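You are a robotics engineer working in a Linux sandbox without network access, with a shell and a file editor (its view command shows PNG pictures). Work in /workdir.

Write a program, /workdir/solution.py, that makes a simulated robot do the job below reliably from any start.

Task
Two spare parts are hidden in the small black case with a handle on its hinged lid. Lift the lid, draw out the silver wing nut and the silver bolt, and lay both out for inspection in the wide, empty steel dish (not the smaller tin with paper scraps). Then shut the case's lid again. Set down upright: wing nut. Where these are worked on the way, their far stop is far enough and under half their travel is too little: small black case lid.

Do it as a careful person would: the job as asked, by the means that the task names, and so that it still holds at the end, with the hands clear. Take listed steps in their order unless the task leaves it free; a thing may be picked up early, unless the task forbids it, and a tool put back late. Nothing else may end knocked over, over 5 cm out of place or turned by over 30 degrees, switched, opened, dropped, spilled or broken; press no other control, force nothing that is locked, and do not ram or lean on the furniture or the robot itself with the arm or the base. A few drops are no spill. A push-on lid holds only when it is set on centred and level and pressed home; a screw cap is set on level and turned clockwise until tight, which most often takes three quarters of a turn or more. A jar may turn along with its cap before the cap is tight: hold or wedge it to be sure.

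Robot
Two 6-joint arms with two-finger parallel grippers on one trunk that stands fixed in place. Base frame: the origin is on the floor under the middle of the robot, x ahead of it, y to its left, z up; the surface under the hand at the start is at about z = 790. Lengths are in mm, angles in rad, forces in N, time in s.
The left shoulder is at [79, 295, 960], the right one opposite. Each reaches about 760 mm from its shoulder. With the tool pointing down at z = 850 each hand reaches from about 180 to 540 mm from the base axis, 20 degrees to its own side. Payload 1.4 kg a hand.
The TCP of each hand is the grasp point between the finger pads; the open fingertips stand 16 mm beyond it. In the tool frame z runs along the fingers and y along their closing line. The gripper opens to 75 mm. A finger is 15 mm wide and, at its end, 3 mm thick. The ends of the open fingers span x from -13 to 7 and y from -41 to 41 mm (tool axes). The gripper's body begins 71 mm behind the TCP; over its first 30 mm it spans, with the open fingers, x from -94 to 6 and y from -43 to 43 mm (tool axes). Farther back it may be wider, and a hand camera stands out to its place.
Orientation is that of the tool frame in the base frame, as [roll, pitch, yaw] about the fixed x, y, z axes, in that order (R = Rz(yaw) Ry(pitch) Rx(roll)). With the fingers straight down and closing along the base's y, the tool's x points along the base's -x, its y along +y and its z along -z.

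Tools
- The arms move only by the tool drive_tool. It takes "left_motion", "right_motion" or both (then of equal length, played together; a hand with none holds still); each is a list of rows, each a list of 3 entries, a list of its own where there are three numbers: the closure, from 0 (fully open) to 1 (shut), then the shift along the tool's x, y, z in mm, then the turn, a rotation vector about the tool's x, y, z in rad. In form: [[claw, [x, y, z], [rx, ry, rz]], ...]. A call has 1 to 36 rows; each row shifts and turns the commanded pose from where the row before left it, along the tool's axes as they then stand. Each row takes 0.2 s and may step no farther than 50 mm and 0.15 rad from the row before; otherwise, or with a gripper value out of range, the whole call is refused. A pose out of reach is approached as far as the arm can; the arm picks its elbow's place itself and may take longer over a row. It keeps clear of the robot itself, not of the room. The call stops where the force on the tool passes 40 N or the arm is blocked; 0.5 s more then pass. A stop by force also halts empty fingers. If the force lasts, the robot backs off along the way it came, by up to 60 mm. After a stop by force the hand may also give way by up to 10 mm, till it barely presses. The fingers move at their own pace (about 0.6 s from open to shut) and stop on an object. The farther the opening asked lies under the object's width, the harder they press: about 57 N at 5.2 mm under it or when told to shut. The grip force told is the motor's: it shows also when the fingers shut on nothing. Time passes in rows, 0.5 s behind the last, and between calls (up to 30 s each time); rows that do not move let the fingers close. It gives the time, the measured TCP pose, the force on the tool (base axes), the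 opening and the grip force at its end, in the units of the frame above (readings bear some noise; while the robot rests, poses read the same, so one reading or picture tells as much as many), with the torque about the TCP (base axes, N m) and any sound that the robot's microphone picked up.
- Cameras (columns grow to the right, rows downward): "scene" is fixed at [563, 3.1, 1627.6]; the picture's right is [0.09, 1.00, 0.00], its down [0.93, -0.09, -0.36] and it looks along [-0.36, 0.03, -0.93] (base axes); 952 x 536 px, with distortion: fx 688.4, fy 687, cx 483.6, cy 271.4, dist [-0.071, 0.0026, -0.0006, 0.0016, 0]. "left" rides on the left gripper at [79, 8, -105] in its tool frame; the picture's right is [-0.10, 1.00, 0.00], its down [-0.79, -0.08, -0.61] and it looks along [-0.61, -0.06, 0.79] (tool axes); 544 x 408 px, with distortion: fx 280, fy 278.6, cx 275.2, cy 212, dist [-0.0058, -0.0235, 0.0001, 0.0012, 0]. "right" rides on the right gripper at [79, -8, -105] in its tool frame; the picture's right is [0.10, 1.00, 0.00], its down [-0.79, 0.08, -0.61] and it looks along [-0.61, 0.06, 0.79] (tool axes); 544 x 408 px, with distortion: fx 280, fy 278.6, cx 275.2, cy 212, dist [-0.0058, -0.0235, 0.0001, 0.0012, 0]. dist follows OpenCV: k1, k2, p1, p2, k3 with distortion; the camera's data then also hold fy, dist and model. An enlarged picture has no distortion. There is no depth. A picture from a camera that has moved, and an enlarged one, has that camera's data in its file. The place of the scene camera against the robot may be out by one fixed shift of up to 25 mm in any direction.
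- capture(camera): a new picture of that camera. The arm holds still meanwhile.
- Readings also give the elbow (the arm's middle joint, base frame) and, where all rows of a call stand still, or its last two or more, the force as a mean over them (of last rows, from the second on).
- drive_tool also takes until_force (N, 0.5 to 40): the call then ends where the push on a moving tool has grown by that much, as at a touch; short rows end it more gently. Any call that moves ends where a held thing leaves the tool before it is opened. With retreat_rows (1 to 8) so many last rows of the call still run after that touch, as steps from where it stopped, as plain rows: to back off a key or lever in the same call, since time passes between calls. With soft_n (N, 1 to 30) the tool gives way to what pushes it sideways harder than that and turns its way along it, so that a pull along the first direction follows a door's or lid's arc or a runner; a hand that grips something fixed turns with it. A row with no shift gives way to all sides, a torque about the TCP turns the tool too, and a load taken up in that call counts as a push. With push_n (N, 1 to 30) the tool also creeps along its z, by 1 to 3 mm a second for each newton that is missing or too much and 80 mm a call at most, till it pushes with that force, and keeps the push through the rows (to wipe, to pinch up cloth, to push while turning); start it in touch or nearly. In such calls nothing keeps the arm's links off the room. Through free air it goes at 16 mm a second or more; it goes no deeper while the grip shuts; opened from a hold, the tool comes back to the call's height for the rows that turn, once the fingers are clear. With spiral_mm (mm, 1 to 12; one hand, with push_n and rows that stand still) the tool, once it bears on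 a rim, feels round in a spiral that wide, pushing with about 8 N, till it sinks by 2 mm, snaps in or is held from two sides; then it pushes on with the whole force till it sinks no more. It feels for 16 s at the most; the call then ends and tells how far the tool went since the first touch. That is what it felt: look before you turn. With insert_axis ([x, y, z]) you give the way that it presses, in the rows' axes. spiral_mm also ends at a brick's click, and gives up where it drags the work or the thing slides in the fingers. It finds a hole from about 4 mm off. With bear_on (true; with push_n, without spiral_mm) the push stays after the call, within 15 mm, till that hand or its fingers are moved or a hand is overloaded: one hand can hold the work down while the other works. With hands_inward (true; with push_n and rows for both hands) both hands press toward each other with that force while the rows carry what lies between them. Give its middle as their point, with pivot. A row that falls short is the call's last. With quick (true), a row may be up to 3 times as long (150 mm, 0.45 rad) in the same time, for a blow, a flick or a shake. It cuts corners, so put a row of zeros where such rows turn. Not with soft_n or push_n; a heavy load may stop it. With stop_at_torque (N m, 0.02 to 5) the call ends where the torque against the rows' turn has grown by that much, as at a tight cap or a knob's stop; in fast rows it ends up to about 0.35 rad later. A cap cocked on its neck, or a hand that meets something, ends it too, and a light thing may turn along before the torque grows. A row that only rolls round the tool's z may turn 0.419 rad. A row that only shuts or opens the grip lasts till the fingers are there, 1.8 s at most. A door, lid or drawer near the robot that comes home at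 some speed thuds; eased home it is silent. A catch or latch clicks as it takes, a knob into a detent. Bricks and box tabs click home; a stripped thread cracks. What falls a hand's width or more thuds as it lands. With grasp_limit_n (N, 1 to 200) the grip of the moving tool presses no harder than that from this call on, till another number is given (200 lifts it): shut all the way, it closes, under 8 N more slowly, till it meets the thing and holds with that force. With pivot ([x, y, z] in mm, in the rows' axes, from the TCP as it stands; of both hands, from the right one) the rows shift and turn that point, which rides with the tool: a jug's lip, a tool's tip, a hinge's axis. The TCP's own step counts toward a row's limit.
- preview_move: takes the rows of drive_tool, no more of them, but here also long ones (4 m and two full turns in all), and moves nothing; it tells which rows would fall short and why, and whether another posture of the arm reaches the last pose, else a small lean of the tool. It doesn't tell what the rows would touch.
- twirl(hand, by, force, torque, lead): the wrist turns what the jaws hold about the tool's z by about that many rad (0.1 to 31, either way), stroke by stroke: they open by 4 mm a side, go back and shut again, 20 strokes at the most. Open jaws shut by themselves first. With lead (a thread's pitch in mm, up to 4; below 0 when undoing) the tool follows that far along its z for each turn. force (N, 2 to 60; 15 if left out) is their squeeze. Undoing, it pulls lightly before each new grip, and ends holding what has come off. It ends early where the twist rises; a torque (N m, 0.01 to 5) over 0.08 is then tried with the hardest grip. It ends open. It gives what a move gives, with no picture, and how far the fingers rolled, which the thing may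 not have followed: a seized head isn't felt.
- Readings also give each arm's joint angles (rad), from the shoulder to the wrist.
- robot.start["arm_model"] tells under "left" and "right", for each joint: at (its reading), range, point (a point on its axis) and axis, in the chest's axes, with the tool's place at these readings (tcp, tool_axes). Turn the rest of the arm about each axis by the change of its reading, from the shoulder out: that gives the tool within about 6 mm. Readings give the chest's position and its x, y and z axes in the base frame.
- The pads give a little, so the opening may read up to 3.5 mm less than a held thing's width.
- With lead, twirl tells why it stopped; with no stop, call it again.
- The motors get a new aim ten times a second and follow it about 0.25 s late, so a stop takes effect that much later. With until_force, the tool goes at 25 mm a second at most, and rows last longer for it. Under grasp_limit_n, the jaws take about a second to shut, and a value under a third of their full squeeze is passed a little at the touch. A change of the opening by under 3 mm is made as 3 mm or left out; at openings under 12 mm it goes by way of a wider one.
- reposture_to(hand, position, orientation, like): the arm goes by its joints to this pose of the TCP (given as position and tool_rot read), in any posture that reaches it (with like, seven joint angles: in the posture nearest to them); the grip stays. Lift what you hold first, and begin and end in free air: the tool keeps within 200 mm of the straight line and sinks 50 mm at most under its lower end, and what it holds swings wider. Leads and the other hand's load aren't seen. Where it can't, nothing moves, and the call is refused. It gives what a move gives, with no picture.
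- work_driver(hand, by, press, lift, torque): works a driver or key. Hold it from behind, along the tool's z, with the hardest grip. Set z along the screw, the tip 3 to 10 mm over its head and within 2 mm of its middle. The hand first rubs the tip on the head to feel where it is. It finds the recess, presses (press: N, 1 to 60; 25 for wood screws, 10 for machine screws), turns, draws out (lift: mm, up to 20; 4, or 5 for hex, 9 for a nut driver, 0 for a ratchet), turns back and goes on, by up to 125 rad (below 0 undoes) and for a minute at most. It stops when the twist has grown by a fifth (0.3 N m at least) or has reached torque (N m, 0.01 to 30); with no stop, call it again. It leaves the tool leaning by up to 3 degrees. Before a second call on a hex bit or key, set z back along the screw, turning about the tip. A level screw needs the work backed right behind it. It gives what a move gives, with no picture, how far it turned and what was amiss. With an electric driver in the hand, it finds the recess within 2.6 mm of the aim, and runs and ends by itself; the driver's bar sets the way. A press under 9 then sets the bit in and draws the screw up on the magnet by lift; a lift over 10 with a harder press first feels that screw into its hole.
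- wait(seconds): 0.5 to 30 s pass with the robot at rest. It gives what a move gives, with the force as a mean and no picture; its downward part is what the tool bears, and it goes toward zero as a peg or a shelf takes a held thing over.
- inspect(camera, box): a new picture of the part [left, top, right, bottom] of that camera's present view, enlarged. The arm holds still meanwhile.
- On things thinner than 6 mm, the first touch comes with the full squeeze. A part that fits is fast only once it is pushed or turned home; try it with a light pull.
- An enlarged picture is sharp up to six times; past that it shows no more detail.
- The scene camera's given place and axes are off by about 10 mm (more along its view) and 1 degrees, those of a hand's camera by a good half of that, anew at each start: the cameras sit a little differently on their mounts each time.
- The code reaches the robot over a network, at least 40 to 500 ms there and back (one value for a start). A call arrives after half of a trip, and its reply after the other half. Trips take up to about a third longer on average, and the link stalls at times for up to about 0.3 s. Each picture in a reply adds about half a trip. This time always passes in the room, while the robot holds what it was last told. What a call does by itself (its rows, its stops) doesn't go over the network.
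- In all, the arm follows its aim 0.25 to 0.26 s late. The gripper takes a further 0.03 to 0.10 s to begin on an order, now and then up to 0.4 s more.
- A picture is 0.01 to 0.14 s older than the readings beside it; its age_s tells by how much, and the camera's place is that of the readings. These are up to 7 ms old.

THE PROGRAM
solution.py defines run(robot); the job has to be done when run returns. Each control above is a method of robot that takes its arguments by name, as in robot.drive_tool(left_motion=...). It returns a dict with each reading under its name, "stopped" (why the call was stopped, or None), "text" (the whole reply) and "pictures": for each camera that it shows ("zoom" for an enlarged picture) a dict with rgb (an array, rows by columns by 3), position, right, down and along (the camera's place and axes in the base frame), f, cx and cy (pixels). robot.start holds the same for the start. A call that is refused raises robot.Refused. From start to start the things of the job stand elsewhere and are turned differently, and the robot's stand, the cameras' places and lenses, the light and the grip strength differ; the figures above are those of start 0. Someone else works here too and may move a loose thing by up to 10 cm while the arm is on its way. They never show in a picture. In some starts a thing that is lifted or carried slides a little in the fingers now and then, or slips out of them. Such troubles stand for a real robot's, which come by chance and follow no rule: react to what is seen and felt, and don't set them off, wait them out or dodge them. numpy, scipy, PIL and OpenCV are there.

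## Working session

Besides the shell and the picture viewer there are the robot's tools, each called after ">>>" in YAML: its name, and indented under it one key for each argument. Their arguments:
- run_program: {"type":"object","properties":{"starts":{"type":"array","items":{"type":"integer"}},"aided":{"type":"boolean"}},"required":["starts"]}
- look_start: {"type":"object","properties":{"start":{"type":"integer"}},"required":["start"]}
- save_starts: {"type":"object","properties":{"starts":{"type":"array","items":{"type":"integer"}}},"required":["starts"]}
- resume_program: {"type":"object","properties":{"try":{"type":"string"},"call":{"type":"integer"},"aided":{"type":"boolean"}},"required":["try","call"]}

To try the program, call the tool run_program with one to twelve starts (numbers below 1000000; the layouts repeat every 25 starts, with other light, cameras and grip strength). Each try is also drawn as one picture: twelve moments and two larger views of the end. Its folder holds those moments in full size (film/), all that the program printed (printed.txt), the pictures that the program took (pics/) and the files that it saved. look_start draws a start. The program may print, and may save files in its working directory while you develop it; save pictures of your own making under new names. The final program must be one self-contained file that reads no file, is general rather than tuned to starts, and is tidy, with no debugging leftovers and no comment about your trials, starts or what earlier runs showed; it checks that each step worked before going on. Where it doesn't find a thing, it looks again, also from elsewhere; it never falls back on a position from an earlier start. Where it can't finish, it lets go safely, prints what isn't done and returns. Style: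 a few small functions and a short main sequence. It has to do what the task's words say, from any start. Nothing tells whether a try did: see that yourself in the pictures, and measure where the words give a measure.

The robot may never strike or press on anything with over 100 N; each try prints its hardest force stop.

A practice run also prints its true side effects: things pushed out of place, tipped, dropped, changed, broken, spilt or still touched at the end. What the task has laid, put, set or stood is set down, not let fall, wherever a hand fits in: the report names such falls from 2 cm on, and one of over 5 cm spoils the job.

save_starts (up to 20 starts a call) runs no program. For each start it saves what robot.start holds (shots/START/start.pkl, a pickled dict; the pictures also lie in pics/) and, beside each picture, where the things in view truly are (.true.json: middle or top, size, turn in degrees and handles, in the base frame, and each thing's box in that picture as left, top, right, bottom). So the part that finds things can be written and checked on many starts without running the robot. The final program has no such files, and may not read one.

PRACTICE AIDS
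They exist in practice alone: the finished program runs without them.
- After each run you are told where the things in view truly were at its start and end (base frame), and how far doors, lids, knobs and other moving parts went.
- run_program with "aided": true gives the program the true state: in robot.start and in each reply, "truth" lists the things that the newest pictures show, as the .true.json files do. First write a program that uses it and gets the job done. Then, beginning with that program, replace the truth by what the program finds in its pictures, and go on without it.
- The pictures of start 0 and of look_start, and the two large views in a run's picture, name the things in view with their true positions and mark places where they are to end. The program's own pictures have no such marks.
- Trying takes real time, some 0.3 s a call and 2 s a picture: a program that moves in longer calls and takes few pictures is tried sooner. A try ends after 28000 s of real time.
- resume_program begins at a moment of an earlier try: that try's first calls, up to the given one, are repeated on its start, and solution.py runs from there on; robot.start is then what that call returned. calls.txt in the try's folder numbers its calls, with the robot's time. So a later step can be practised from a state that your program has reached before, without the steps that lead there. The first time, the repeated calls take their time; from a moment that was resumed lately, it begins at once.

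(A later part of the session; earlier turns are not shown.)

>>> run_program:
  starts: [33,7,38,39,50,53,54,56,57,58]
  aided: true

```text
start 33: the program ran to its end; ended at 623 s after 396 calls; force stops 0; side effects: parts case tipped; parts case was pushed out of place; picture: runs/028_start33/film.png
truly, at the start (base frame, mm): small black case lid middle [401.0, 100.0, 835.0], turned to -0.0 degrees (shut 0.0, open 100.0); screw dish top [320.0, -167.0, 804.0], turned 153.0 degrees; steel parts dish middle [320.0, -167.0, 811.0], turned 153.0 degrees; small black case middle [400.0, 100.0, 808.0], turned -90.0 degrees; short white plate middle [565.0, 330.0, 795.0], turned 1.0 degrees; batch card middle [565.0, 40.0, 791.0], turned -87.0 degrees; scrap tin middle [580.0, -250.0, 820.0], turned -90.0 degrees
truly, at the end (base frame, mm): small black case lid middle [311.0, -338.0, 823.0], turned to 93.4 degrees (shut 0.0, open 100.0); wing nut middle [309.0, -136.0, 814.0], turned -57.0 degrees; screw dish top [320.0, -167.0, 804.0], turned 152.0 degrees; bolt middle [324.0, -272.0, 806.0], turned 172.0 degrees; small black case middle [316.0, -261.0, 833.0], turned 176.0 degrees; steel parts dish middle [320.0, -167.0, 811.0], turned 152.0 degrees; short white plate middle [565.0, 330.0, 795.0], turned 1.0 degrees
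truly, parts that move: small black case lid turns from 0 (shut) to 100 (open) degrees: -0 at the start, -0 to 100 on the way, 93.4 at the end; start button slides from 0 (shut) to 5 (open) mm: -0 at the start, -0 to -0 on the way, -0 at the end; stop button slides from 0 (shut) to 5 (open) mm: -0 at the start, -0 to -0 on the way, -0 at the end; jog button slides from 0 (shut) to 5 (open) mm: -0 at the start, -0 to -0 on the way, -0 at the end
Trouble: the right arm was stopped: stopped in row 5 (right hand): the held thing left the tool; the commanded pose is now the measured one.
Trouble: the left arm was stopped: stopped in row 6 (left hand): the held thing left the tool; the commanded pose is now the measured one.
Trouble: the dish is not where it was.
Trouble: the fingers did not shut on the bolt.
Trouble: the fingers did not shut on the bolt.
   [call 252 heard: thud]
Trouble: the fingers did not shut on the bolt.
Trouble: the dish is not where it was.
Trouble: the dish is not where it was.
Trouble: the dish is not where it was.
Trouble: the dish is not where it was.
Trouble: the case is not where it was.
Trouble: the case is not to be seen.
Not done: the bolt is not laid out in the dish; the lid is not shut.
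cpu 92

start 7: the program ran to its end; ended at 450 s after 199 calls; force stops 0; side effects: none; picture: runs/028_start7/film.png
truly, at the start (base frame, mm): small black case lid middle [451.0, 100.0, 835.0], turned to -0.0 degrees (shut 0.0, open 100.0); screw dish top [435.0, -217.0, 804.0], turned -121.0 degrees; small black case middle [450.0, 100.0, 808.0], turned -90.0 degrees; steel parts dish middle [435.0, -217.0, 811.0], turned -121.0 degrees; short white plate middle [615.0, 330.0, 795.0], turned 1.0 degrees; batch card middle [615.0, 40.0, 791.0], turned -87.0 degrees; liner paper wad middle [610.0, -241.0, 801.0]
truly, at the end (base frame, mm): small black case lid middle [454.0, 100.0, 835.0], turned to -0.0 degrees (shut 0.0, open 100.0); wing nut middle [433.0, -192.0, 814.0], turned -159.0 degrees; screw dish top [435.0, -217.0, 804.0], turned -121.0 degrees; bolt middle [430.0, -238.0, 813.0], turned 178.0 degrees; steel parts dish middle [435.0, -217.0, 811.0], turned -121.0 degrees; small black case middle [454.0, 100.0, 808.0], turned -88.0 degrees; short white plate middle [615.0, 330.0, 795.0], turned 1.0 degrees
truly, parts that move: small black case lid turns from 0 (shut) to 100 (open) degrees: -0 at the start, -0 to 100 on the way, -0 at the end
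Trouble: the case is not where it was.
Trouble: the case is not where it was.
Trouble: the case is not where it was.
Trouble: the case is not where it was.
Trouble: the case is not where it was.
Trouble: the case is not where it was.
   [call 188 heard: thud]
Done.
cpu 230

start 38: the program ran to its end; ended at 236 s after 180 calls; force stops 0; side effects: none; picture: runs/028_start38/film.png
truly, at the start (base frame, mm): small black case lid middle [401.0, 150.0, 835.0], turned to -0.0 degrees (shut 0.0, open 100.0); screw dish top [400.0, -163.0, 804.0], turned -38.0 degrees; small black case middle [400.0, 150.0, 808.0], turned -90.0 degrees; steel parts dish middle [400.0, -163.0, 811.0], turned -38.0 degrees; short white plate middle [565.0, 380.0, 795.0], turned 1.0 degrees; batch card middle [565.0, 90.0, 791.0], turned -87.0 degrees; liner paper wad middle [560.0, -191.0, 801.0]; scrap tin middle [580.0, -200.0, 820.0], turned -90.0 degrees; liner paper wad middle [578.0, -220.0, 803.0]; liner paper wad middle [599.0, -193.0, 799.0]; rubber stamp middle [710.0, 130.0, 829.0], turned -90.0 degrees
truly, at the end (base frame, mm): small black case lid middle [403.0, 150.0, 835.0], turned to -0.0 degrees (shut 0.0, open 100.0); wing nut middle [382.0, -147.0, 814.0], turned -63.0 degrees; screw dish top [400.0, -163.0, 804.0], turned -38.0 degrees; bolt middle [403.0, -184.0, 813.0], turned -179.0 degrees; steel parts dish middle [400.0, -163.0, 811.0], turned -38.0 degrees; small black case middle [403.0, 150.0, 808.0], turned -90.0 degrees; short white plate middle [565.0, 380.0, 795.0], turned 1.0 degrees
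truly, parts that move: small black case lid turns from 0 (shut) to 100 (open) degrees: -0 at the start, -0 to 100 on the way, -0 at the end
Trouble: the bolt is not where it was.
Done.
cpu 30

start 39: the program ran to its end; ended at 168 s after 124 calls; force stops 0; side effects: none; picture: runs/028_start39/film.png
truly, at the start (base frame, mm): small black case lid middle [351.0, 100.0, 835.0], turned to -0.0 degrees (shut 0.0, open 100.0); screw dish top [321.0, -88.0, 804.0], turned -120.0 degrees; steel parts dish middle [321.0, -88.0, 811.0], turned -120.0 degrees; small black case middle [350.0, 100.0, 808.0], turned -90.0 degrees; batch card middle [515.0, 40.0, 791.0], turned -87.0 degrees; short white plate middle [515.0, 330.0, 795.0], turned 1.0 degrees; scrap tin middle [530.0, -250.0, 820.0], turned -90.0 degrees; rubber stamp middle [660.0, 80.0, 829.0], turned -90.0 degrees; ink pad middle [660.0, -20.0, 798.0], turned -90.0 degrees
truly, at the end (base frame, mm): small black case lid middle [358.0, 100.0, 835.0], turned to -0.0 degrees (shut 0.0, open 100.0); wing nut middle [301.0, -92.0, 814.0], turned -62.0 degrees; screw dish top [321.0, -88.0, 804.0], turned -120.0 degrees; bolt middle [322.0, -57.0, 813.0], turned -4.0 degrees; short white plate middle [515.0, 330.0, 795.0], turned 1.0 degrees; steel parts dish middle [321.0, -88.0, 811.0], turned -120.0 degrees; scrap tin middle [530.0, -250.0, 820.0], turned -90.0 degrees; small black case middle [357.0, 100.0, 808.0], turned -90.0 degrees
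truly, parts that move: small black case lid turns from 0 (shut) to 100 (open) degrees: -0 at the start, -0 to 100 on the way, -0 at the end; start button slides from 0 (shut) to 5 (open) mm: -0 at the start, -0 to -0 on the way, -0 at the end; stop button slides from 0 (shut) to 5 (open) mm: -0 at the start, -0 to -0 on the way, -0 at the end; jog button slides from 0 (shut) to 5 (open) mm: -0 at the start, -0 to -0 on the way, -0 at the end
Done.
cpu 17

start 50: the program ran to its end; ended at 159 s after 119 calls; force stops 0; side effects: none; picture: runs/028_start50/film.png
truly, at the start (base frame, mm): small black case lid middle [400.0, 100.0, 835.0], turned to -0.0 degrees (shut 0.0, open 100.0); screw dish top [397.0, -94.0, 804.0], turned -150.0 degrees; small black case middle [400.0, 100.0, 808.0], turned -90.0 degrees; steel parts dish middle [397.0, -94.0, 811.0], turned -150.0 degrees; batch card middle [565.0, 40.0, 791.0], turned -87.0 degrees; short white plate middle [565.0, 330.0, 795.0], turned 1.0 degrees; scrap tin middle [580.0, -250.0, 820.0], turned -90.0 degrees
truly, at the end (base frame, mm): small black case lid middle [407.0, 100.0, 835.0], turned to -0.0 degrees (shut 0.0, open 100.0); wing nut middle [376.0, -75.0, 814.0], turned -59.0 degrees; screw dish top [397.0, -94.0, 804.0], turned -150.0 degrees; bolt middle [419.0, -75.0, 813.0], turned -40.0 degrees; short white plate middle [565.0, 330.0, 795.0], turned 1.0 degrees; small black case middle [406.0, 100.0, 808.0], turned -89.0 degrees
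truly, parts that move: small black case lid turns from 0 (shut) to 100 (open) degrees: -0 at the start, -0 to 100 on the way, -0 at the end; start button slides from 0 (shut) to 5 (open) mm: -0 at the start, -0 to -0 on the way, -0 at the end; stop button slides from 0 (shut) to 5 (open) mm: -0 at the start, -0 to -0 on the way, -0 at the end; jog button slides from 0 (shut) to 5 (open) mm: -0 at the start, -0 to -0 on the way, -0 at the end
Done.
cpu 17

start 53: the program ran to its end; ended at 154 s after 125 calls; force stops 0; side effects: none; picture: runs/028_start53/film.png
truly, at the start (base frame, mm): small black case lid middle [451.0, 100.0, 835.0], turned to -0.0 degrees (shut 0.0, open 100.0); screw dish top [415.0, -115.0, 804.0], turned 88.0 degrees; steel parts dish middle [415.0, -115.0, 811.0], turned 88.0 degrees; small black case middle [450.0, 100.0, 808.0], turned -90.0 degrees; short white plate middle [615.0, 330.0, 795.0], turned 1.0 degrees; liner paper wad middle [610.0, -241.0, 801.0]; scrap tin middle [630.0, -250.0, 820.0], turned -90.0 degrees; batch card middle [615.0, 40.0, 791.0], turned -87.0 degrees; liner paper wad middle [628.0, -270.0, 803.0]; liner paper wad middle [649.0, -243.0, 799.0]
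truly, at the end (base frame, mm): small black case lid middle [456.0, 99.0, 835.0], turned to -0.0 degrees (shut 0.0, open 100.0); wing nut middle [396.0, -98.0, 814.0], turned -57.0 degrees; screw dish top [415.0, -115.0, 804.0], turned 88.0 degrees; bolt middle [396.0, -142.0, 813.0], turned -39.0 degrees; steel parts dish middle [415.0, -115.0, 811.0], turned 88.0 degrees; short white plate middle [615.0, 330.0, 795.0], turned 1.0 degrees; small black case middle [456.0, 99.0, 808.0], turned -90.0 degrees
truly, parts that move: small black case lid turns from 0 (shut) to 100 (open) degrees: -0 at the start, -0 to 100 on the way, -0 at the end
Done.
cpu 17

start 54: the program ran to its end; ended at 279 s after 177 calls; force stops 0; side effects: none; picture: runs/028_start54/film.png
truly, at the start (base frame, mm): small black case lid middle [401.0, 100.0, 835.0], turned to -0.0 degrees (shut 0.0, open 100.0); screw dish top [417.0, -208.0, 804.0], turned -84.0 degrees; steel parts dish middle [417.0, -208.0, 811.0], turned -84.0 degrees; small black case middle [400.0, 100.0, 808.0], turned -90.0 degrees; batch card middle [565.0, 40.0, 791.0], turned -87.0 degrees; liner paper wad middle [560.0, -241.0, 801.0]; scrap tin middle [580.0, -250.0, 820.0], turned -90.0 degrees; liner paper wad middle [578.0, -270.0, 803.0]; liner paper wad middle [599.0, -243.0, 799.0]; short white plate middle [565.0, 330.0, 795.0], turned 1.0 degrees
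truly, at the end (base frame, mm): small black case lid middle [404.0, 101.0, 835.0], turned to -0.0 degrees (shut 0.0, open 100.0); wing nut middle [418.0, -186.0, 814.0], turned -157.0 degrees; screw dish top [417.0, -208.0, 804.0], turned -84.0 degrees; bolt middle [419.0, -229.0, 813.0], turned -178.0 degrees; steel parts dish middle [417.0, -208.0, 811.0], turned -84.0 degrees; small black case middle [404.0, 101.0, 808.0], turned -90.0 degrees; short white plate middle [565.0, 330.0, 795.0], turned 1.0 degrees
truly, parts that move: small black case lid turns from 0 (shut) to 100 (open) degrees: -0 at the start, -0 to 100 on the way, -0 at the end; start button slides from 0 (shut) to 5 (open) mm: -0 at the start, -0 to -0 on the way, -0 at the end; emergency stop knob slides from 0 (shut) to 7 (open) mm: 0 at the start, 0 to 0 on the way, 0 at the end
Trouble: the fingers did not shut on the bolt.
   [call 166 heard: thud]
Done.
cpu 30

start 56: the program ran to its end; ended at 282 s after 196 calls; force stops 0; side effects: none; picture: runs/028_start56/film.png
truly, at the start (base frame, mm): small black case lid middle [451.0, 100.0, 835.0], turned to -0.0 degrees (shut 0.0, open 100.0); screw dish top [455.0, -247.0, 804.0], turned 173.0 degrees; small black case middle [450.0, 100.0, 808.0], turned -90.0 degrees; steel parts dish middle [455.0, -247.0, 811.0], turned 173.0 degrees; batch card middle [615.0, 40.0, 791.0], turned -87.0 degrees; short white plate middle [615.0, 330.0, 795.0], turned 1.0 degrees; liner paper wad middle [610.0, -241.0, 801.0]; scrap tin middle [630.0, -250.0, 820.0], turned -90.0 degrees
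truly, at the end (base frame, mm): small black case lid middle [455.0, 101.0, 835.0], turned to -0.0 degrees (shut 0.0, open 100.0); wing nut middle [453.0, -269.0, 814.0], turned 178.0 degrees; screw dish top [455.0, -247.0, 804.0], turned 173.0 degrees; bolt middle [455.0, -222.0, 813.0], turned 177.0 degrees; steel parts dish middle [455.0, -247.0, 811.0], turned 173.0 degrees
truly, parts that move: small black case lid turns from 0 (shut) to 100 (open) degrees: -0 at the start, -0 to 100 on the way, -0 at the end
   [call 185 heard: thud]
Done.
cpu 61

start 57: the program ran to its end; ended at 277 s after 160 calls; force stops 0; side effects: none; picture: runs/028_start57/film.png
truly, at the start (base frame, mm): small black case lid middle [451.0, 100.0, 835.0], turned to -0.0 degrees (shut 0.0, open 100.0); screw dish top [435.0, -217.0, 804.0], turned -121.0 degrees; small black case middle [450.0, 100.0, 808.0], turned -90.0 degrees; steel parts dish middle [435.0, -217.0, 811.0], turned -121.0 degrees; short white plate middle [615.0, 330.0, 795.0], turned 1.0 degrees; batch card middle [615.0, 40.0, 791.0], turned -87.0 degrees; liner paper wad middle [610.0, -241.0, 801.0]
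truly, at the end (base frame, mm): small black case lid middle [455.0, 101.0, 835.0], turned to -0.0 degrees (shut 0.0, open 100.0); wing nut middle [439.0, -196.0, 814.0], turned -159.0 degrees; screw dish top [435.0, -217.0, 804.0], turned -121.0 degrees; bolt middle [431.0, -238.0, 813.0], turned 179.0 degrees; steel parts dish middle [435.0, -217.0, 811.0], turned -121.0 degrees; small black case middle [455.0, 101.0, 808.0], turned -88.0 degrees
truly, parts that move: small black case lid turns from 0 (shut) to 100 (open) degrees: -0 at the start, -0 to 100 on the way, -0 at the end
Trouble: the case is not where it was.
Trouble: the bolt is not where it was.
Trouble: the case is not where it was.
   [call 149 heard: thud]
Done.
cpu 91

start 58: the program ran to its end; ended at 167 s after 124 calls; force stops 0; side effects: none; picture: runs/028_start58/film.png
truly, at the start (base frame, mm): small black case lid middle [400.0, 100.0, 835.0], turned to -0.0 degrees (shut 0.0, open 100.0); screw dish top [320.0, -167.0, 804.0], turned 153.0 degrees; steel parts dish middle [320.0, -167.0, 811.0], turned 153.0 degrees; small black case middle [400.0, 100.0, 808.0], turned -90.0 degrees; short white plate middle [565.0, 330.0, 795.0], turned 1.0 degrees; batch card middle [565.0, 40.0, 791.0], turned -87.0 degrees; liner paper wad middle [560.0, -240.0, 801.0]; scrap tin middle [580.0, -250.0, 820.0], turned -90.0 degrees; liner paper wad middle [578.0, -270.0, 803.0]; liner paper wad middle [599.0, -243.0, 799.0]; rubber stamp middle [710.0, 80.0, 829.0], turned -90.0 degrees
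truly, at the end (base frame, mm): small black case lid middle [404.0, 100.0, 835.0], turned to -0.0 degrees (shut 0.0, open 100.0); wing nut middle [309.0, -137.0, 814.0], turned -56.0 degrees; screw dish top [320.0, -167.0, 804.0], turned 153.0 degrees; bolt middle [312.0, -190.0, 813.0], turned 178.0 degrees; steel parts dish middle [320.0, -167.0, 811.0], turned 153.0 degrees; short white plate middle [565.0, 330.0, 795.0], turned 1.0 degrees
truly, parts that move: small black case lid turns from 0 (shut) to 100 (open) degrees: -0 at the start, -0 to 100 on the way, -0 at the end
Done.
cpu 18
```

```bash
cd /workdir; ls; ls runs | tail -15; wc -l src/*.py
```

```text
dev
pics
runs
shots
solution.py
src
src_old3
src_old4
start0
027_start34
027_start35
027_start36
027_start37
027_start7
028_start33
028_start38
028_start39
028_start50
028_start53
028_start54
028_start56
028_start57
028_start58
028_start7
  170 src/arm.py
  108 src/case.py
   67 src/dish.py
   42 src/fingers.py
   13 src/head.py
  467 src/job.py
   72 src/motion.py
  105 src/parts.py
  216 src/plan.py
   30 src/table.py
  165 src/vision.py
 1455 total
```

```bash
cd /workdir; cat src/head.py src/motion.py src/vision.py src/fingers.py src/arm.py
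```

```text
from collections import namedtuple
from contextlib import suppress
from functools import lru_cache, partial
from itertools import product

import cv2
import numpy as np
from numpy.linalg import inv
from scipy.ndimage import gaussian_filter1d
from scipy.spatial.transform import Rotation as Rot

TABLE = 790.0
OPEN = 75.0
# ---------------------------------------------------------------- poses

DOWN = np.diag([-1.0, 1.0, -1.0])


def turn(axis, degrees):
    """Pose that turns about one axis."""
    return pose(rotation=Rot.from_euler(axis, degrees, degrees=True).as_matrix())


def pose(position=(0, 0, 0), rotation=np.eye(3)):
    T = np.eye(4)
    T[:3, :3], T[:3, 3] = rotation, position
    return T


def shift(x=0.0, y=0.0, z=0.0):
    return pose((x, y, z))


def twist(v):
    """Pose from a shift and a rotation vector."""
    return pose(v[:3], Rot.from_rotvec(v[3:6]).as_matrix())


def apply(T, points):
    """Points moved by a pose, or by each of several poses."""
    offset = T[:3, 3] if T.ndim == 2 else T[..., None, :3, 3]
    return np.asarray(points, float) @ np.swapaxes(T[..., :3, :3], -1, -2) + offset


def rotvec(R):
    return cv2.Rodrigues(np.ascontiguousarray(R))[0].ravel()


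def heading(T):
    """Degrees by which a frame's x axis is turned about the vertical."""
    return float(np.degrees(np.arctan2(T[1, 0], T[0, 0])))


def apart(A, B):
    """Distance between two poses, with a radian counted as 100 mm."""
    return np.linalg.norm(A[:3, 3] - B[:3, 3]) + 100 * np.linalg.norm(rotvec(A[:3, :3].T @ B[:3, :3]))


def level(T, z):
    """A frame set upright at a height."""
    return shift(T[0, 3], T[1, 3], z) @ turn("z", heading(T))


def tool_at(position, yaw=0.0, pitch=0.0):
    """Tool pointing down, turned by yaw about z, then leaned by pitch about y."""
    return pose(position) @ turn("y", pitch) @ turn("z", yaw) @ pose(rotation=DOWN)


def above(tool, height):
    """A tool pose raised along the plane of its finger pads."""
    up = np.array([0, 0, 1]) - tool[2, 1] * tool[:3, 1]
    return shift(*height * up / up[2]) @ tool


def between(A, B, step=30.0, angle=0.12):
    """Evenly spaced poses from behind A up to B."""
    way, spin = B[:3, 3] - A[:3, 3], Rot.from_matrix(A[:3, :3].T @ B[:3, :3]).as_rotvec()
    n = int(max(1, np.ceil(np.linalg.norm(way) / step), np.ceil(np.linalg.norm(spin) / angle)))
    return [pose(A[:3, 3] + way * k / n, A[:3, :3] @ Rot.from_rotvec(spin * k / n).as_matrix())
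            for k in range(1, n + 1)]


def through(poses, step=30.0):
    """The poses with evenly spaced ones between them."""
    return [poses[0]] + [T for A, B in zip(poses, poses[1:]) for T in between(A, B, step)]
# ---------------------------------------------------------------- pictures

class View:
    """A picture freed of lens distortion, with its camera's pose in the base frame."""

    def __init__(self, picture, mount=np.eye(4)):
        axes = np.array([picture["right"], picture["down"], picture["along"]], float).T
        self.given = pose(picture["position"], Rot.from_matrix(axes).as_matrix())
        self.camera = self.given @ mount
        f = picture["f"]
        self.K = np.array([[f, 0, picture["cx"]], [0, picture.get("fy", f), picture["cy"]], [0, 0, 1]])
        rgb = np.asarray(picture["rgb"], np.float32)
        self.clear = np.ones(rgb.shape[:2], np.float32)
        if picture.get("dist") is not None:
            maps = cv2.initUndistortRectifyMap(self.K, np.array(picture["dist"], float), None, self.K,
                                               rgb.shape[1::-1], cv2.CV_32FC1)
            rgb = np.maximum(cv2.remap(rgb, *maps, cv2.INTER_CUBIC, borderMode=cv2.BORDER_REPLICATE), 0)
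            self.clear = cv2.remap(self.clear, *maps, cv2.INTER_NEAREST)
        self.rgb, self.grey = rgb, rgb.mean(axis=2)
        self.tool = None

    def project(self, points):
        local = (np.asarray(points, float) - self.camera[:3, 3]) @ self.camera[:3, :3]
        return local[..., :2] / np.maximum(local[..., 2:], 1.0) * self.K[[0, 1], [0, 1]] + self.K[:2, 2]

    def on_plane(self, pixels, frame, height=0.0):
        """Where the rays of these pixels meet a level plane of a frame, in that frame."""
        eye = inv(frame) @ self.camera
        flat = (np.asarray(pixels, float) - self.K[:2, 2]) / self.K[[0, 1], [0, 1]]
        rays = flat @ eye[:3, :2].T + eye[:3, 2]
        return eye[:3, 3] + rays * (height - eye[2, 3]) / rays[..., 2:]

    def scale(self, point):
        """Pixels per mm at a point, or at each of several."""
        return self.K[0, 0] / np.maximum((point - self.camera[:3, 3]) @ self.camera[:3, 2], 1.0)

    def hide(self, points, margin=2.0):
        """Mark what lies behind a convex body as not visible."""
        self.clear = self.clear * (1 - self.cover(points, margin))

    def cover(self, points, margin=0.0):
        mask = np.zeros(self.grey.shape, np.uint8)
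        hull = cv2.convexHull(np.clip(self.project(points), -2e4, 2e4).astype(np.float32))
        hull = np.round(hull * 16).astype(np.int32)
        cv2.fillConvexPoly(mask, hull, 1, shift=4)
        if margin:
            width = int(np.ceil(2 * margin * self.scale(np.mean(points, axis=0))))
            cv2.polylines(mask, [hull], True, 1, min(width, 200), shift=4)
        return mask

    def from_above(self, frame, xs, ys, height=0.0):
        """The picture laid onto a level plane of a frame: brightness and visibility, [x, y]."""
        grid = np.stack(np.broadcast_arrays(xs[:, None], ys[None], height), -1)
        pixels = self.project(apply(frame, grid))
        return sample(self.grey, pixels), sample(self.clear, pixels) > 0.99


def sample(image, pixels):
    """Image values at any pixel positions; zero outside."""
    flat = np.clip(np.reshape(pixels, (-1, 2)), -9, 9999).astype(np.float32)
    rows = np.pad(flat, ((0, 1024 - len(flat) % 1024), (0, 0))).reshape(-1, 1024, 2)
    values = cv2.remap(image, rows, None, cv2.INTER_LINEAR).reshape((-1,) + image.shape[2:])
    return values[:len(flat)].reshape(np.shape(pixels)[:-1] + image.shape[2:])


def along_line(view, points, gap):
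    """Points every few pixels along a line in space, with the line's normals in the picture."""
    pixels = view.project(points)
    run = np.r_[0, np.cumsum(np.linalg.norm(np.diff(pixels, axis=0), axis=1) + 1e-9)]
    at = np.arange(gap / 2, min(run[-1], 2e4), gap)
    k = np.searchsorted(run, at) - 1
    scale = view.scale(points)
    behind, ahead = (at - run[k]) * scale[k + 1], (run[k + 1] - at) * scale[k]
    share = (behind / (behind + ahead))[:, None]
    way = (pixels[k + 1] - pixels[k]) / (run[k + 1] - run[k])[:, None]
    return points[k] * (1 - share) + points[k + 1] * share, way[:, ::-1] * [1, -1]


def outline(view, points, gap=4.0):
    """Points on the outline of a convex body, with outward normals in the picture."""
    order = cv2.convexHull(view.project(points).astype(np.float32), returnPoints=False).ravel()
    return along_line(view, points[np.r_[order, order[0]]], gap)


def find_steps(view, pixels, normals, reach):
    """How far along each normal the picture steps from dark to light, and how clear the step is."""
    steps = np.arange(-reach - 2, reach + 2.01, 0.5)
    lines = pixels[:, None] + steps[:, None] * normals[:, None]
    side = normals[:, None, ::-1] * [1, -1]
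    profile = sum(sample(view.grey, lines + k * side) for k in (-1, 0, 1)) / 3
    rise = gaussian_filter1d(profile, 1.6, axis=1, order=1, mode="nearest")
    rise *= sample(view.clear, lines) > 0.99
    merit = rise / (np.roll(profile, 4, axis=1) + 60) * np.exp(-0.5 * (steps / (reach + 1)) ** 2)
    row = np.arange(len(pixels))
    k = 4 + merit[:, 4:-4].argmax(axis=1)
    for _ in range(2):
        k += (rise[row, k + 1] > rise[row, k]).astype(int) - (rise[row, k - 1] > rise[row, k])
    a, b, c = rise[row, k - 1], rise[row, k], rise[row, k + 1]
    peak = np.clip(0.5 * (a - c) / np.minimum(a - 2 * b + c, -1e-6), -1, 1)
    return steps[k] + 0.5 * peak, np.clip(b / 4 - 0.3, 0, 1) * (np.minimum(a, c) > 0)


def fit_edges(view, edges, spread, reaches, finder=find_steps):
    """Fit a model to the edges of a picture.

    edges(v) gives, for the model's parameters v, a function from parameters to points in space
    and those points' normals in the picture; spread says how far each parameter may stray.
    Returns the parameters and the share of the points that lie on an edge.
    """
    spread = np.array(spread, float)
    v, share = np.zeros(len(spread)), 0.0
    for reach in reaches:
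        points, normals = edges(v)
        pixels = view.project(points(v))
        seen = sample(view.clear, pixels) > 0.99
        if seen.sum() < 20:
            return v, 0.0
        offset, weight = finder(view, pixels, normals, reach)
        J = np.stack([((view.project(points(v + d)) - pixels) * normals).sum(1) / 0.01
                      for d in np.diag(0.01 * spread)], axis=1)
        step = np.zeros(len(v))
        for loose in (reach, reach / 2, reach / 4, reach / 4, reach / 6, reach / 6):
            w = seen * weight / (1 + ((offset - J @ step) / loose) ** 2) ** 2 / (0.5 + reach / 4) ** 2
            step = np.linalg.solve(J.T @ (J * w[:, None]) + np.eye(len(v)), J.T @ (w * offset) - v / spread)
        v = v + step * spread
        share = np.mean((np.abs(offset - J @ step) < 1.0)[seen] & (weight[seen] > 0))
    return v, share


def edge_field(view, blur, spread, faint=0.03):
    """Direction of the picture's edges, whichever side is lighter, as (cos, sin) of twice the normal's angle."""
    smooth = cv2.GaussianBlur(np.log(view.grey + 20), (0, 0), max(blur, 0.6))
    gy, gx = np.array(np.gradient(smooth)) * max(blur, 0.6) * 2.5 * view.clear
    tensor = cv2.GaussianBlur(np.dstack([gx * gx - gy * gy, 2 * gx * gy, gx * gx + gy * gy]), (0, 0), spread)
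    return (tensor[..., :2] / (tensor[..., 2:] + (2 * faint) ** 2) * view.clear[..., None]).astype(np.float32)


def agreement(field, pixels, normals):
    """For each point, 1 on an edge with this normal, -1 on one across it, 0 on a plain surface."""
    doubled = np.stack([normals[:, 0] ** 2 - normals[:, 1] ** 2, 2 * normals[:, 0] * normals[:, 1]], -1)
    return (sample(field, pixels) * doubled.astype(np.float32)).sum(-1)


def climb(score, v, steps, rounds=12):
    """Parameters near v with a higher score; score takes rows of parameters."""
    v, steps = np.array(v, float), np.array(steps, float)
    ways = np.mgrid[(slice(-1, 2),) * len(v)].reshape(len(v), -1).T
    for _ in range(rounds):
        scores = score(v + ways * steps)
        best = scores.argmax()
        v = v + ways[best] * steps
        steps *= 0.9 if ways[best].any() else 0.5
    return v, scores[best]


def twists(rows):
    """Poses from rows of shifts and rotation vectors."""
    T = np.tile(np.eye(4), (len(rows), 1, 1))
    T[:, :3, :3], T[:, :3, 3] = Rot.from_rotvec(rows[:, 3:6]).as_matrix(), rows[:, :3]
    return T


def circle(radius, z, count=48):
    a = np.linspace(0, 2 * np.pi, count + 1)
    return np.c_[radius * np.cos(a), radius * np.sin(a), np.full(count + 1, z)]
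# ---------------------------------------------------------------- the hand in its own picture

# A finger's outline as its camera sees it: x, y outward from the pad, z (tool frame).
FINGER = np.array([[6.5, 21.2, -44.5], [6.5, 7.8, -12.5], [6.5, 2.5, 16], [6.5, 0.2, 16], [-3.5, 0.2, 16],
                   [-8.5, 0.2, 12.5], [-17.4, 0.3, 1.2], [-29.5, 1, -11.2], [-40.7, 1.8, -24.5]])
TIP = 16.0


def finger(opening, side, points=FINGER):
    return (points + [0, opening / 2, 0]) * [1, side, 1]


def hide_hand(view, opening):
    root = np.r_[FINGER[:2], FINGER[6:], [[6.5, 0, -60], [6.5, 30, -64], [-70, 0, -60], [-70, 28, -60]]]
    for side in (-1, 1):
        view.hide(apply(view.tool, finger(opening, side, FINGER[1:7])), 1.5)
        view.hide(apply(view.tool, finger(opening, side, root)), 1.5)
    view.hide(apply(view.tool, [[x, y, z] for x in (-20, 15) for y in (-70, 70) for z in (-90, -64)]))


def step_score(view, pixels, normals, gap):
    """Evidence for an outline: how much of it is lighter just outside than just inside."""
    light, dark = (sample(view.grey, pixels + k * gap * normals) for k in (1, -1))
    seen = np.minimum(*(sample(view.clear, pixels + k * gap * normals) for k in (1, -1))) > 0.99
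    step = np.clip(np.log((light + 10) / (dark + 10)) / 0.7, -1, 1)
    return ((step - 0.25) * seen).sum(-1)


def fit_mount(view, opening):
    """The hand camera's true pose in the tool frame, from the outline of the fingers."""
    lines = [along_line(view, apply(view.tool, finger(opening, side)[::-side]), 3.0) for side in (-1, 1)]
    points, normals = (np.vstack(part) for part in zip(*lines))
    local = apply(inv(view.camera), points)
    tries = np.mgrid[-14:15:2, -14:15:2, -20:21:4].reshape(3, -1).T
    pixels = view.project(apply(view.camera, local + tries[:, None]))
    first = shift(*tries[step_score(view, pixels, normals, 3).argmax()])

    def placed(v):
        return apply(view.camera @ twist(v) @ first, local)

    v, share = fit_edges(view, lambda v: (placed, normals), [6, 6, 6, 0.01, 0.01, 0.01], (6, 4, 2, 2))
    return inv(view.tool) @ view.camera @ inv(twist(v) @ first), share
# ---------------------------------------------------------------- arms

class Trouble(Exception):
    """A step did not work out."""


class Chain:
    """Kinematics of one arm, to keep every command inside the joints' ranges."""

    def __init__(self, start, side):
        model = start["arm_model"][side]
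        chest = pose(start["chest position"], np.array(start["chest axes"]).T)
        used = [i for i, (low, high) in enumerate(model["range"]) if high > low]
        axes = np.array(model["axis"])[used] @ chest[:3, :3].T
        self.axes = axes / np.linalg.norm(axes, axis=1)[:, None]
        self.points = apply(chest, model["point"])[used]
        self.zero = np.array(model["at"])[used]
        self.low, self.high = np.array(model["range"])[used].T
        self.tool = chest @ pose(model["tcp"], Rot.from_matrix(np.array(model["tool_axes"]).T).as_matrix())

    def forward(self, q):
        """Tool poses and Jacobians for rows of joint angles."""
        T, axes, points = np.tile(np.eye(4), (len(q), 1, 1)), [], []
        for axis, point, angles in zip(self.axes, self.points, (q - self.zero).T):
            axes.append(T[:, :3, :3] @ axis)
            points.append(T[:, :3, :3] @ point + T[:, :3, 3])
            R = Rot.from_rotvec(np.outer(angles, axis)).as_matrix()
            T[:, :3, 3] = points[-1] - T[:, :3, :3] @ R @ point
            T[:, :3, :3] = T[:, :3, :3] @ R
        T, axes = T @ self.tool, np.stack(axes, 1)
        return T, np.concatenate([np.cross(axes, T[:, None, :3, 3] - np.stack(points, 1)), 200 * axes], 2)

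    def room(self, goals, bent=False):
        """For each pose, the angle left to the nearest joint stop; negative where it is out of reach.

        With `bent`, an elbow near full stretch counts as being near a stop.
        """
        goals = np.reshape(goals, (-1, 4, 4))
        q = np.tile(self.zero, (len(goals), 1))
        for _ in range(16):
            T, J = self.forward(q)
            spin = Rot.from_matrix(goals[:, :3, :3] @ T[:, :3, :3].transpose(0, 2, 1)).as_rotvec()
            miss = np.c_[goals[:, :3, 3] - T[:, :3, 3], 200 * spin]
            step = np.linalg.solve(J @ J.transpose(0, 2, 1) + 25 * np.eye(6), J @ miss[..., None])[..., 0]
            q += step / np.maximum(1, 2 * np.abs(step).max(axis=1, keepdims=True))
        room = np.minimum(q - self.low, self.high - q).min(axis=1)
        if bent:
            room = np.minimum(room, 0.4 * (q[:, 2] - 0.55))
        return np.where(np.linalg.norm(miss, axis=1) < 1, room, -1.0)


class Arm:
    """One arm with its hand and hand camera."""

    def __init__(self, robot, side):
        self.robot, self.side, self.chain = robot, side, Chain(robot.start, side)
        self.offset, self.has_bearings = np.zeros(3), False
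        self.note(robot.start)
        self.aim, self.asked = self.tool, OPEN
        self.calibrate(robot.start["pictures"][side])

    def note(self, reply):
        rotation = Rot.from_euler("xyz", reply[self.side + "_tool_rot"]).as_matrix()
        self.tool = pose(reply[self.side + "_position"] + self.offset, rotation)
        self.opening = reply[self.side + "_opening"]

    def rebase(self, way):
        """Correct the arm's idea of where it is by a shift."""
        self.offset, self.has_bearings = self.offset + way, True
        self.tool, self.aim, self.chain.tool = (shift(*way) @ T for T in (self.tool, self.aim, self.chain.tool))
        self.chain.points += way

    def calibrate(self, picture):
        self.lens = View(picture)
        self.lens.tool = self.tool
        self.mount, share = fit_mount(self.lens, self.opening)
        return share

    def outward(self, point):
        """Level direction from the shoulder to a point."""
        way = point[:2] - self.chain.points[0][:2]
        return way / np.linalg.norm(way)

    def facing(self, point, lean=15.0):
        """Tool at a point with its wrist straight, leaning outward."""
        x, y = self.outward(point)
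        return pose(point) @ turn("z", np.degrees(np.arctan2(y, x))) @ tool_at((0, 0, 0), 0, -lean)

    def reaches(self, *poses, room=0.04):
        return self.chain.room(poses).min() > room

    def easiest(self, choices):
        """Which of several poses, or lists of poses, is the first that the arm reaches with ease, else the best."""
        return int(np.argmax([min(self.chain.room(poses, bent=True).min(), 0.12) for poses in choices]))

    def go(self, *poses, opening=None, step=35.0):
        """Move through these poses, by at most `step` mm a row."""
        path = through([self.aim, *(poses or [self.aim])], step)
        if poses and not self.reaches(*path[1:], room=min(0.01, self.chain.room(self.aim)[0] - 0.01)):
            raise Trouble(f"the {self.side} arm does not reach {path[-1][:3, 3].round()}")
        self.asked = self.asked if opening is None else opening
        steps = [inv(A) @ B for A, B in zip(path, path[1:])]
        rows = [[1 - self.asked / OPEN, D[:3, 3].tolist(), rotvec(D[:3, :3]).tolist()] for D in steps]
        for first in range(0, len(rows), 36):
            reply = self.robot.drive_tool(**{self.side + "_motion": rows[first:first + 36]})
            self.note(reply)
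            if reply["stopped"]:
                self.aim = min(through(path[first:first + 37], 1.0), key=lambda T: apart(T, self.tool))
                raise Trouble(f"the {self.side} arm was stopped: {reply['stopped']}")
        self.aim = path[-1]

    def lag(self):
        """The shift that makes up for how far the tool trails its command."""
        return shift(*(self.aim[:3, 3] - self.tool[:3, 3]))

    def approach(self, *poses):
        """Go through poses that lie in a line, each time making up for the lag on the way so far."""
        self.go(poses[0], step=20)
        for T in poses[1:]:
            self.go(self.lag() @ T, step=12)

    def settle(self, goal, within=1.0):
        """Bring the tool's reading to a pose, but for its height, against the joints' friction."""
        for _ in range(5):
            self.go(self.lag() @ goal, step=12)
            miss = self.tool[:3, 3] - goal[:3, 3]
            if np.linalg.norm(miss * (1, 1, 0.3)) < within:
                return

    def sink(self, goal, heights):
        for height in heights:
            self.go(self.lag() @ above(goal, height), step=12)

    def touch_down(self, goal):
        """Lower the tool from just above a pose until it stops following; returns how far above the pose that is."""
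        self.sink(goal, (18, 12))
        free = self.lag()[2, 3]
        for height in range(9, -31, -3):
            before, lag = self.tool[2, 3], self.lag()
            lag[2, 3] = free
            self.go(lag @ above(goal, height))
            if before - self.tool[2, 3] < 0.8 and self.lag()[2, 3] < free - 3:
                return self.tool[2, 3] - goal[2, 3]
        raise Trouble("the hand felt no surface under it")

    def ease(self):
        """Take the push off a surface that has been touched; the joints' friction keeps the tool where it is."""
        self.go(above(self.aim, -self.lag()[2, 3] - 1))

    def fingertips(self):
        return apply(self.tool, np.vstack([finger(self.opening, side, FINGER[2:6]) for side in (-1, 1)]))

    def view(self, picture):
        view = View(picture)
        view.tool, view.camera = self.tool, self.tool @ self.mount
        hide_hand(view, self.opening)
        return view

    def look(self):
        return self.view(self.robot.capture(camera=self.side)["pictures"][self.side])

    def zoom(self, point, half):
        """An enlarged picture that reaches this many mm around a point."""
        self.lens.camera = self.tool @ self.mount
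        (u, v), pixels = self.lens.project(point), max(36.0, half * self.lens.scale(point))
        rows, columns = self.lens.grey.shape
        pixels = min(pixels, rows / 2)
        u, v = np.clip(u, pixels * 4 / 3, columns - pixels * 4 / 3), np.clip(v, pixels, rows - pixels)
        box = [int(u - pixels * 4 / 3), int(v - pixels), int(u + pixels * 4 / 3), int(v + pixels)]
        return self.view(self.robot.inspect(camera=self.side, box=box)["pictures"]["zoom"])
```

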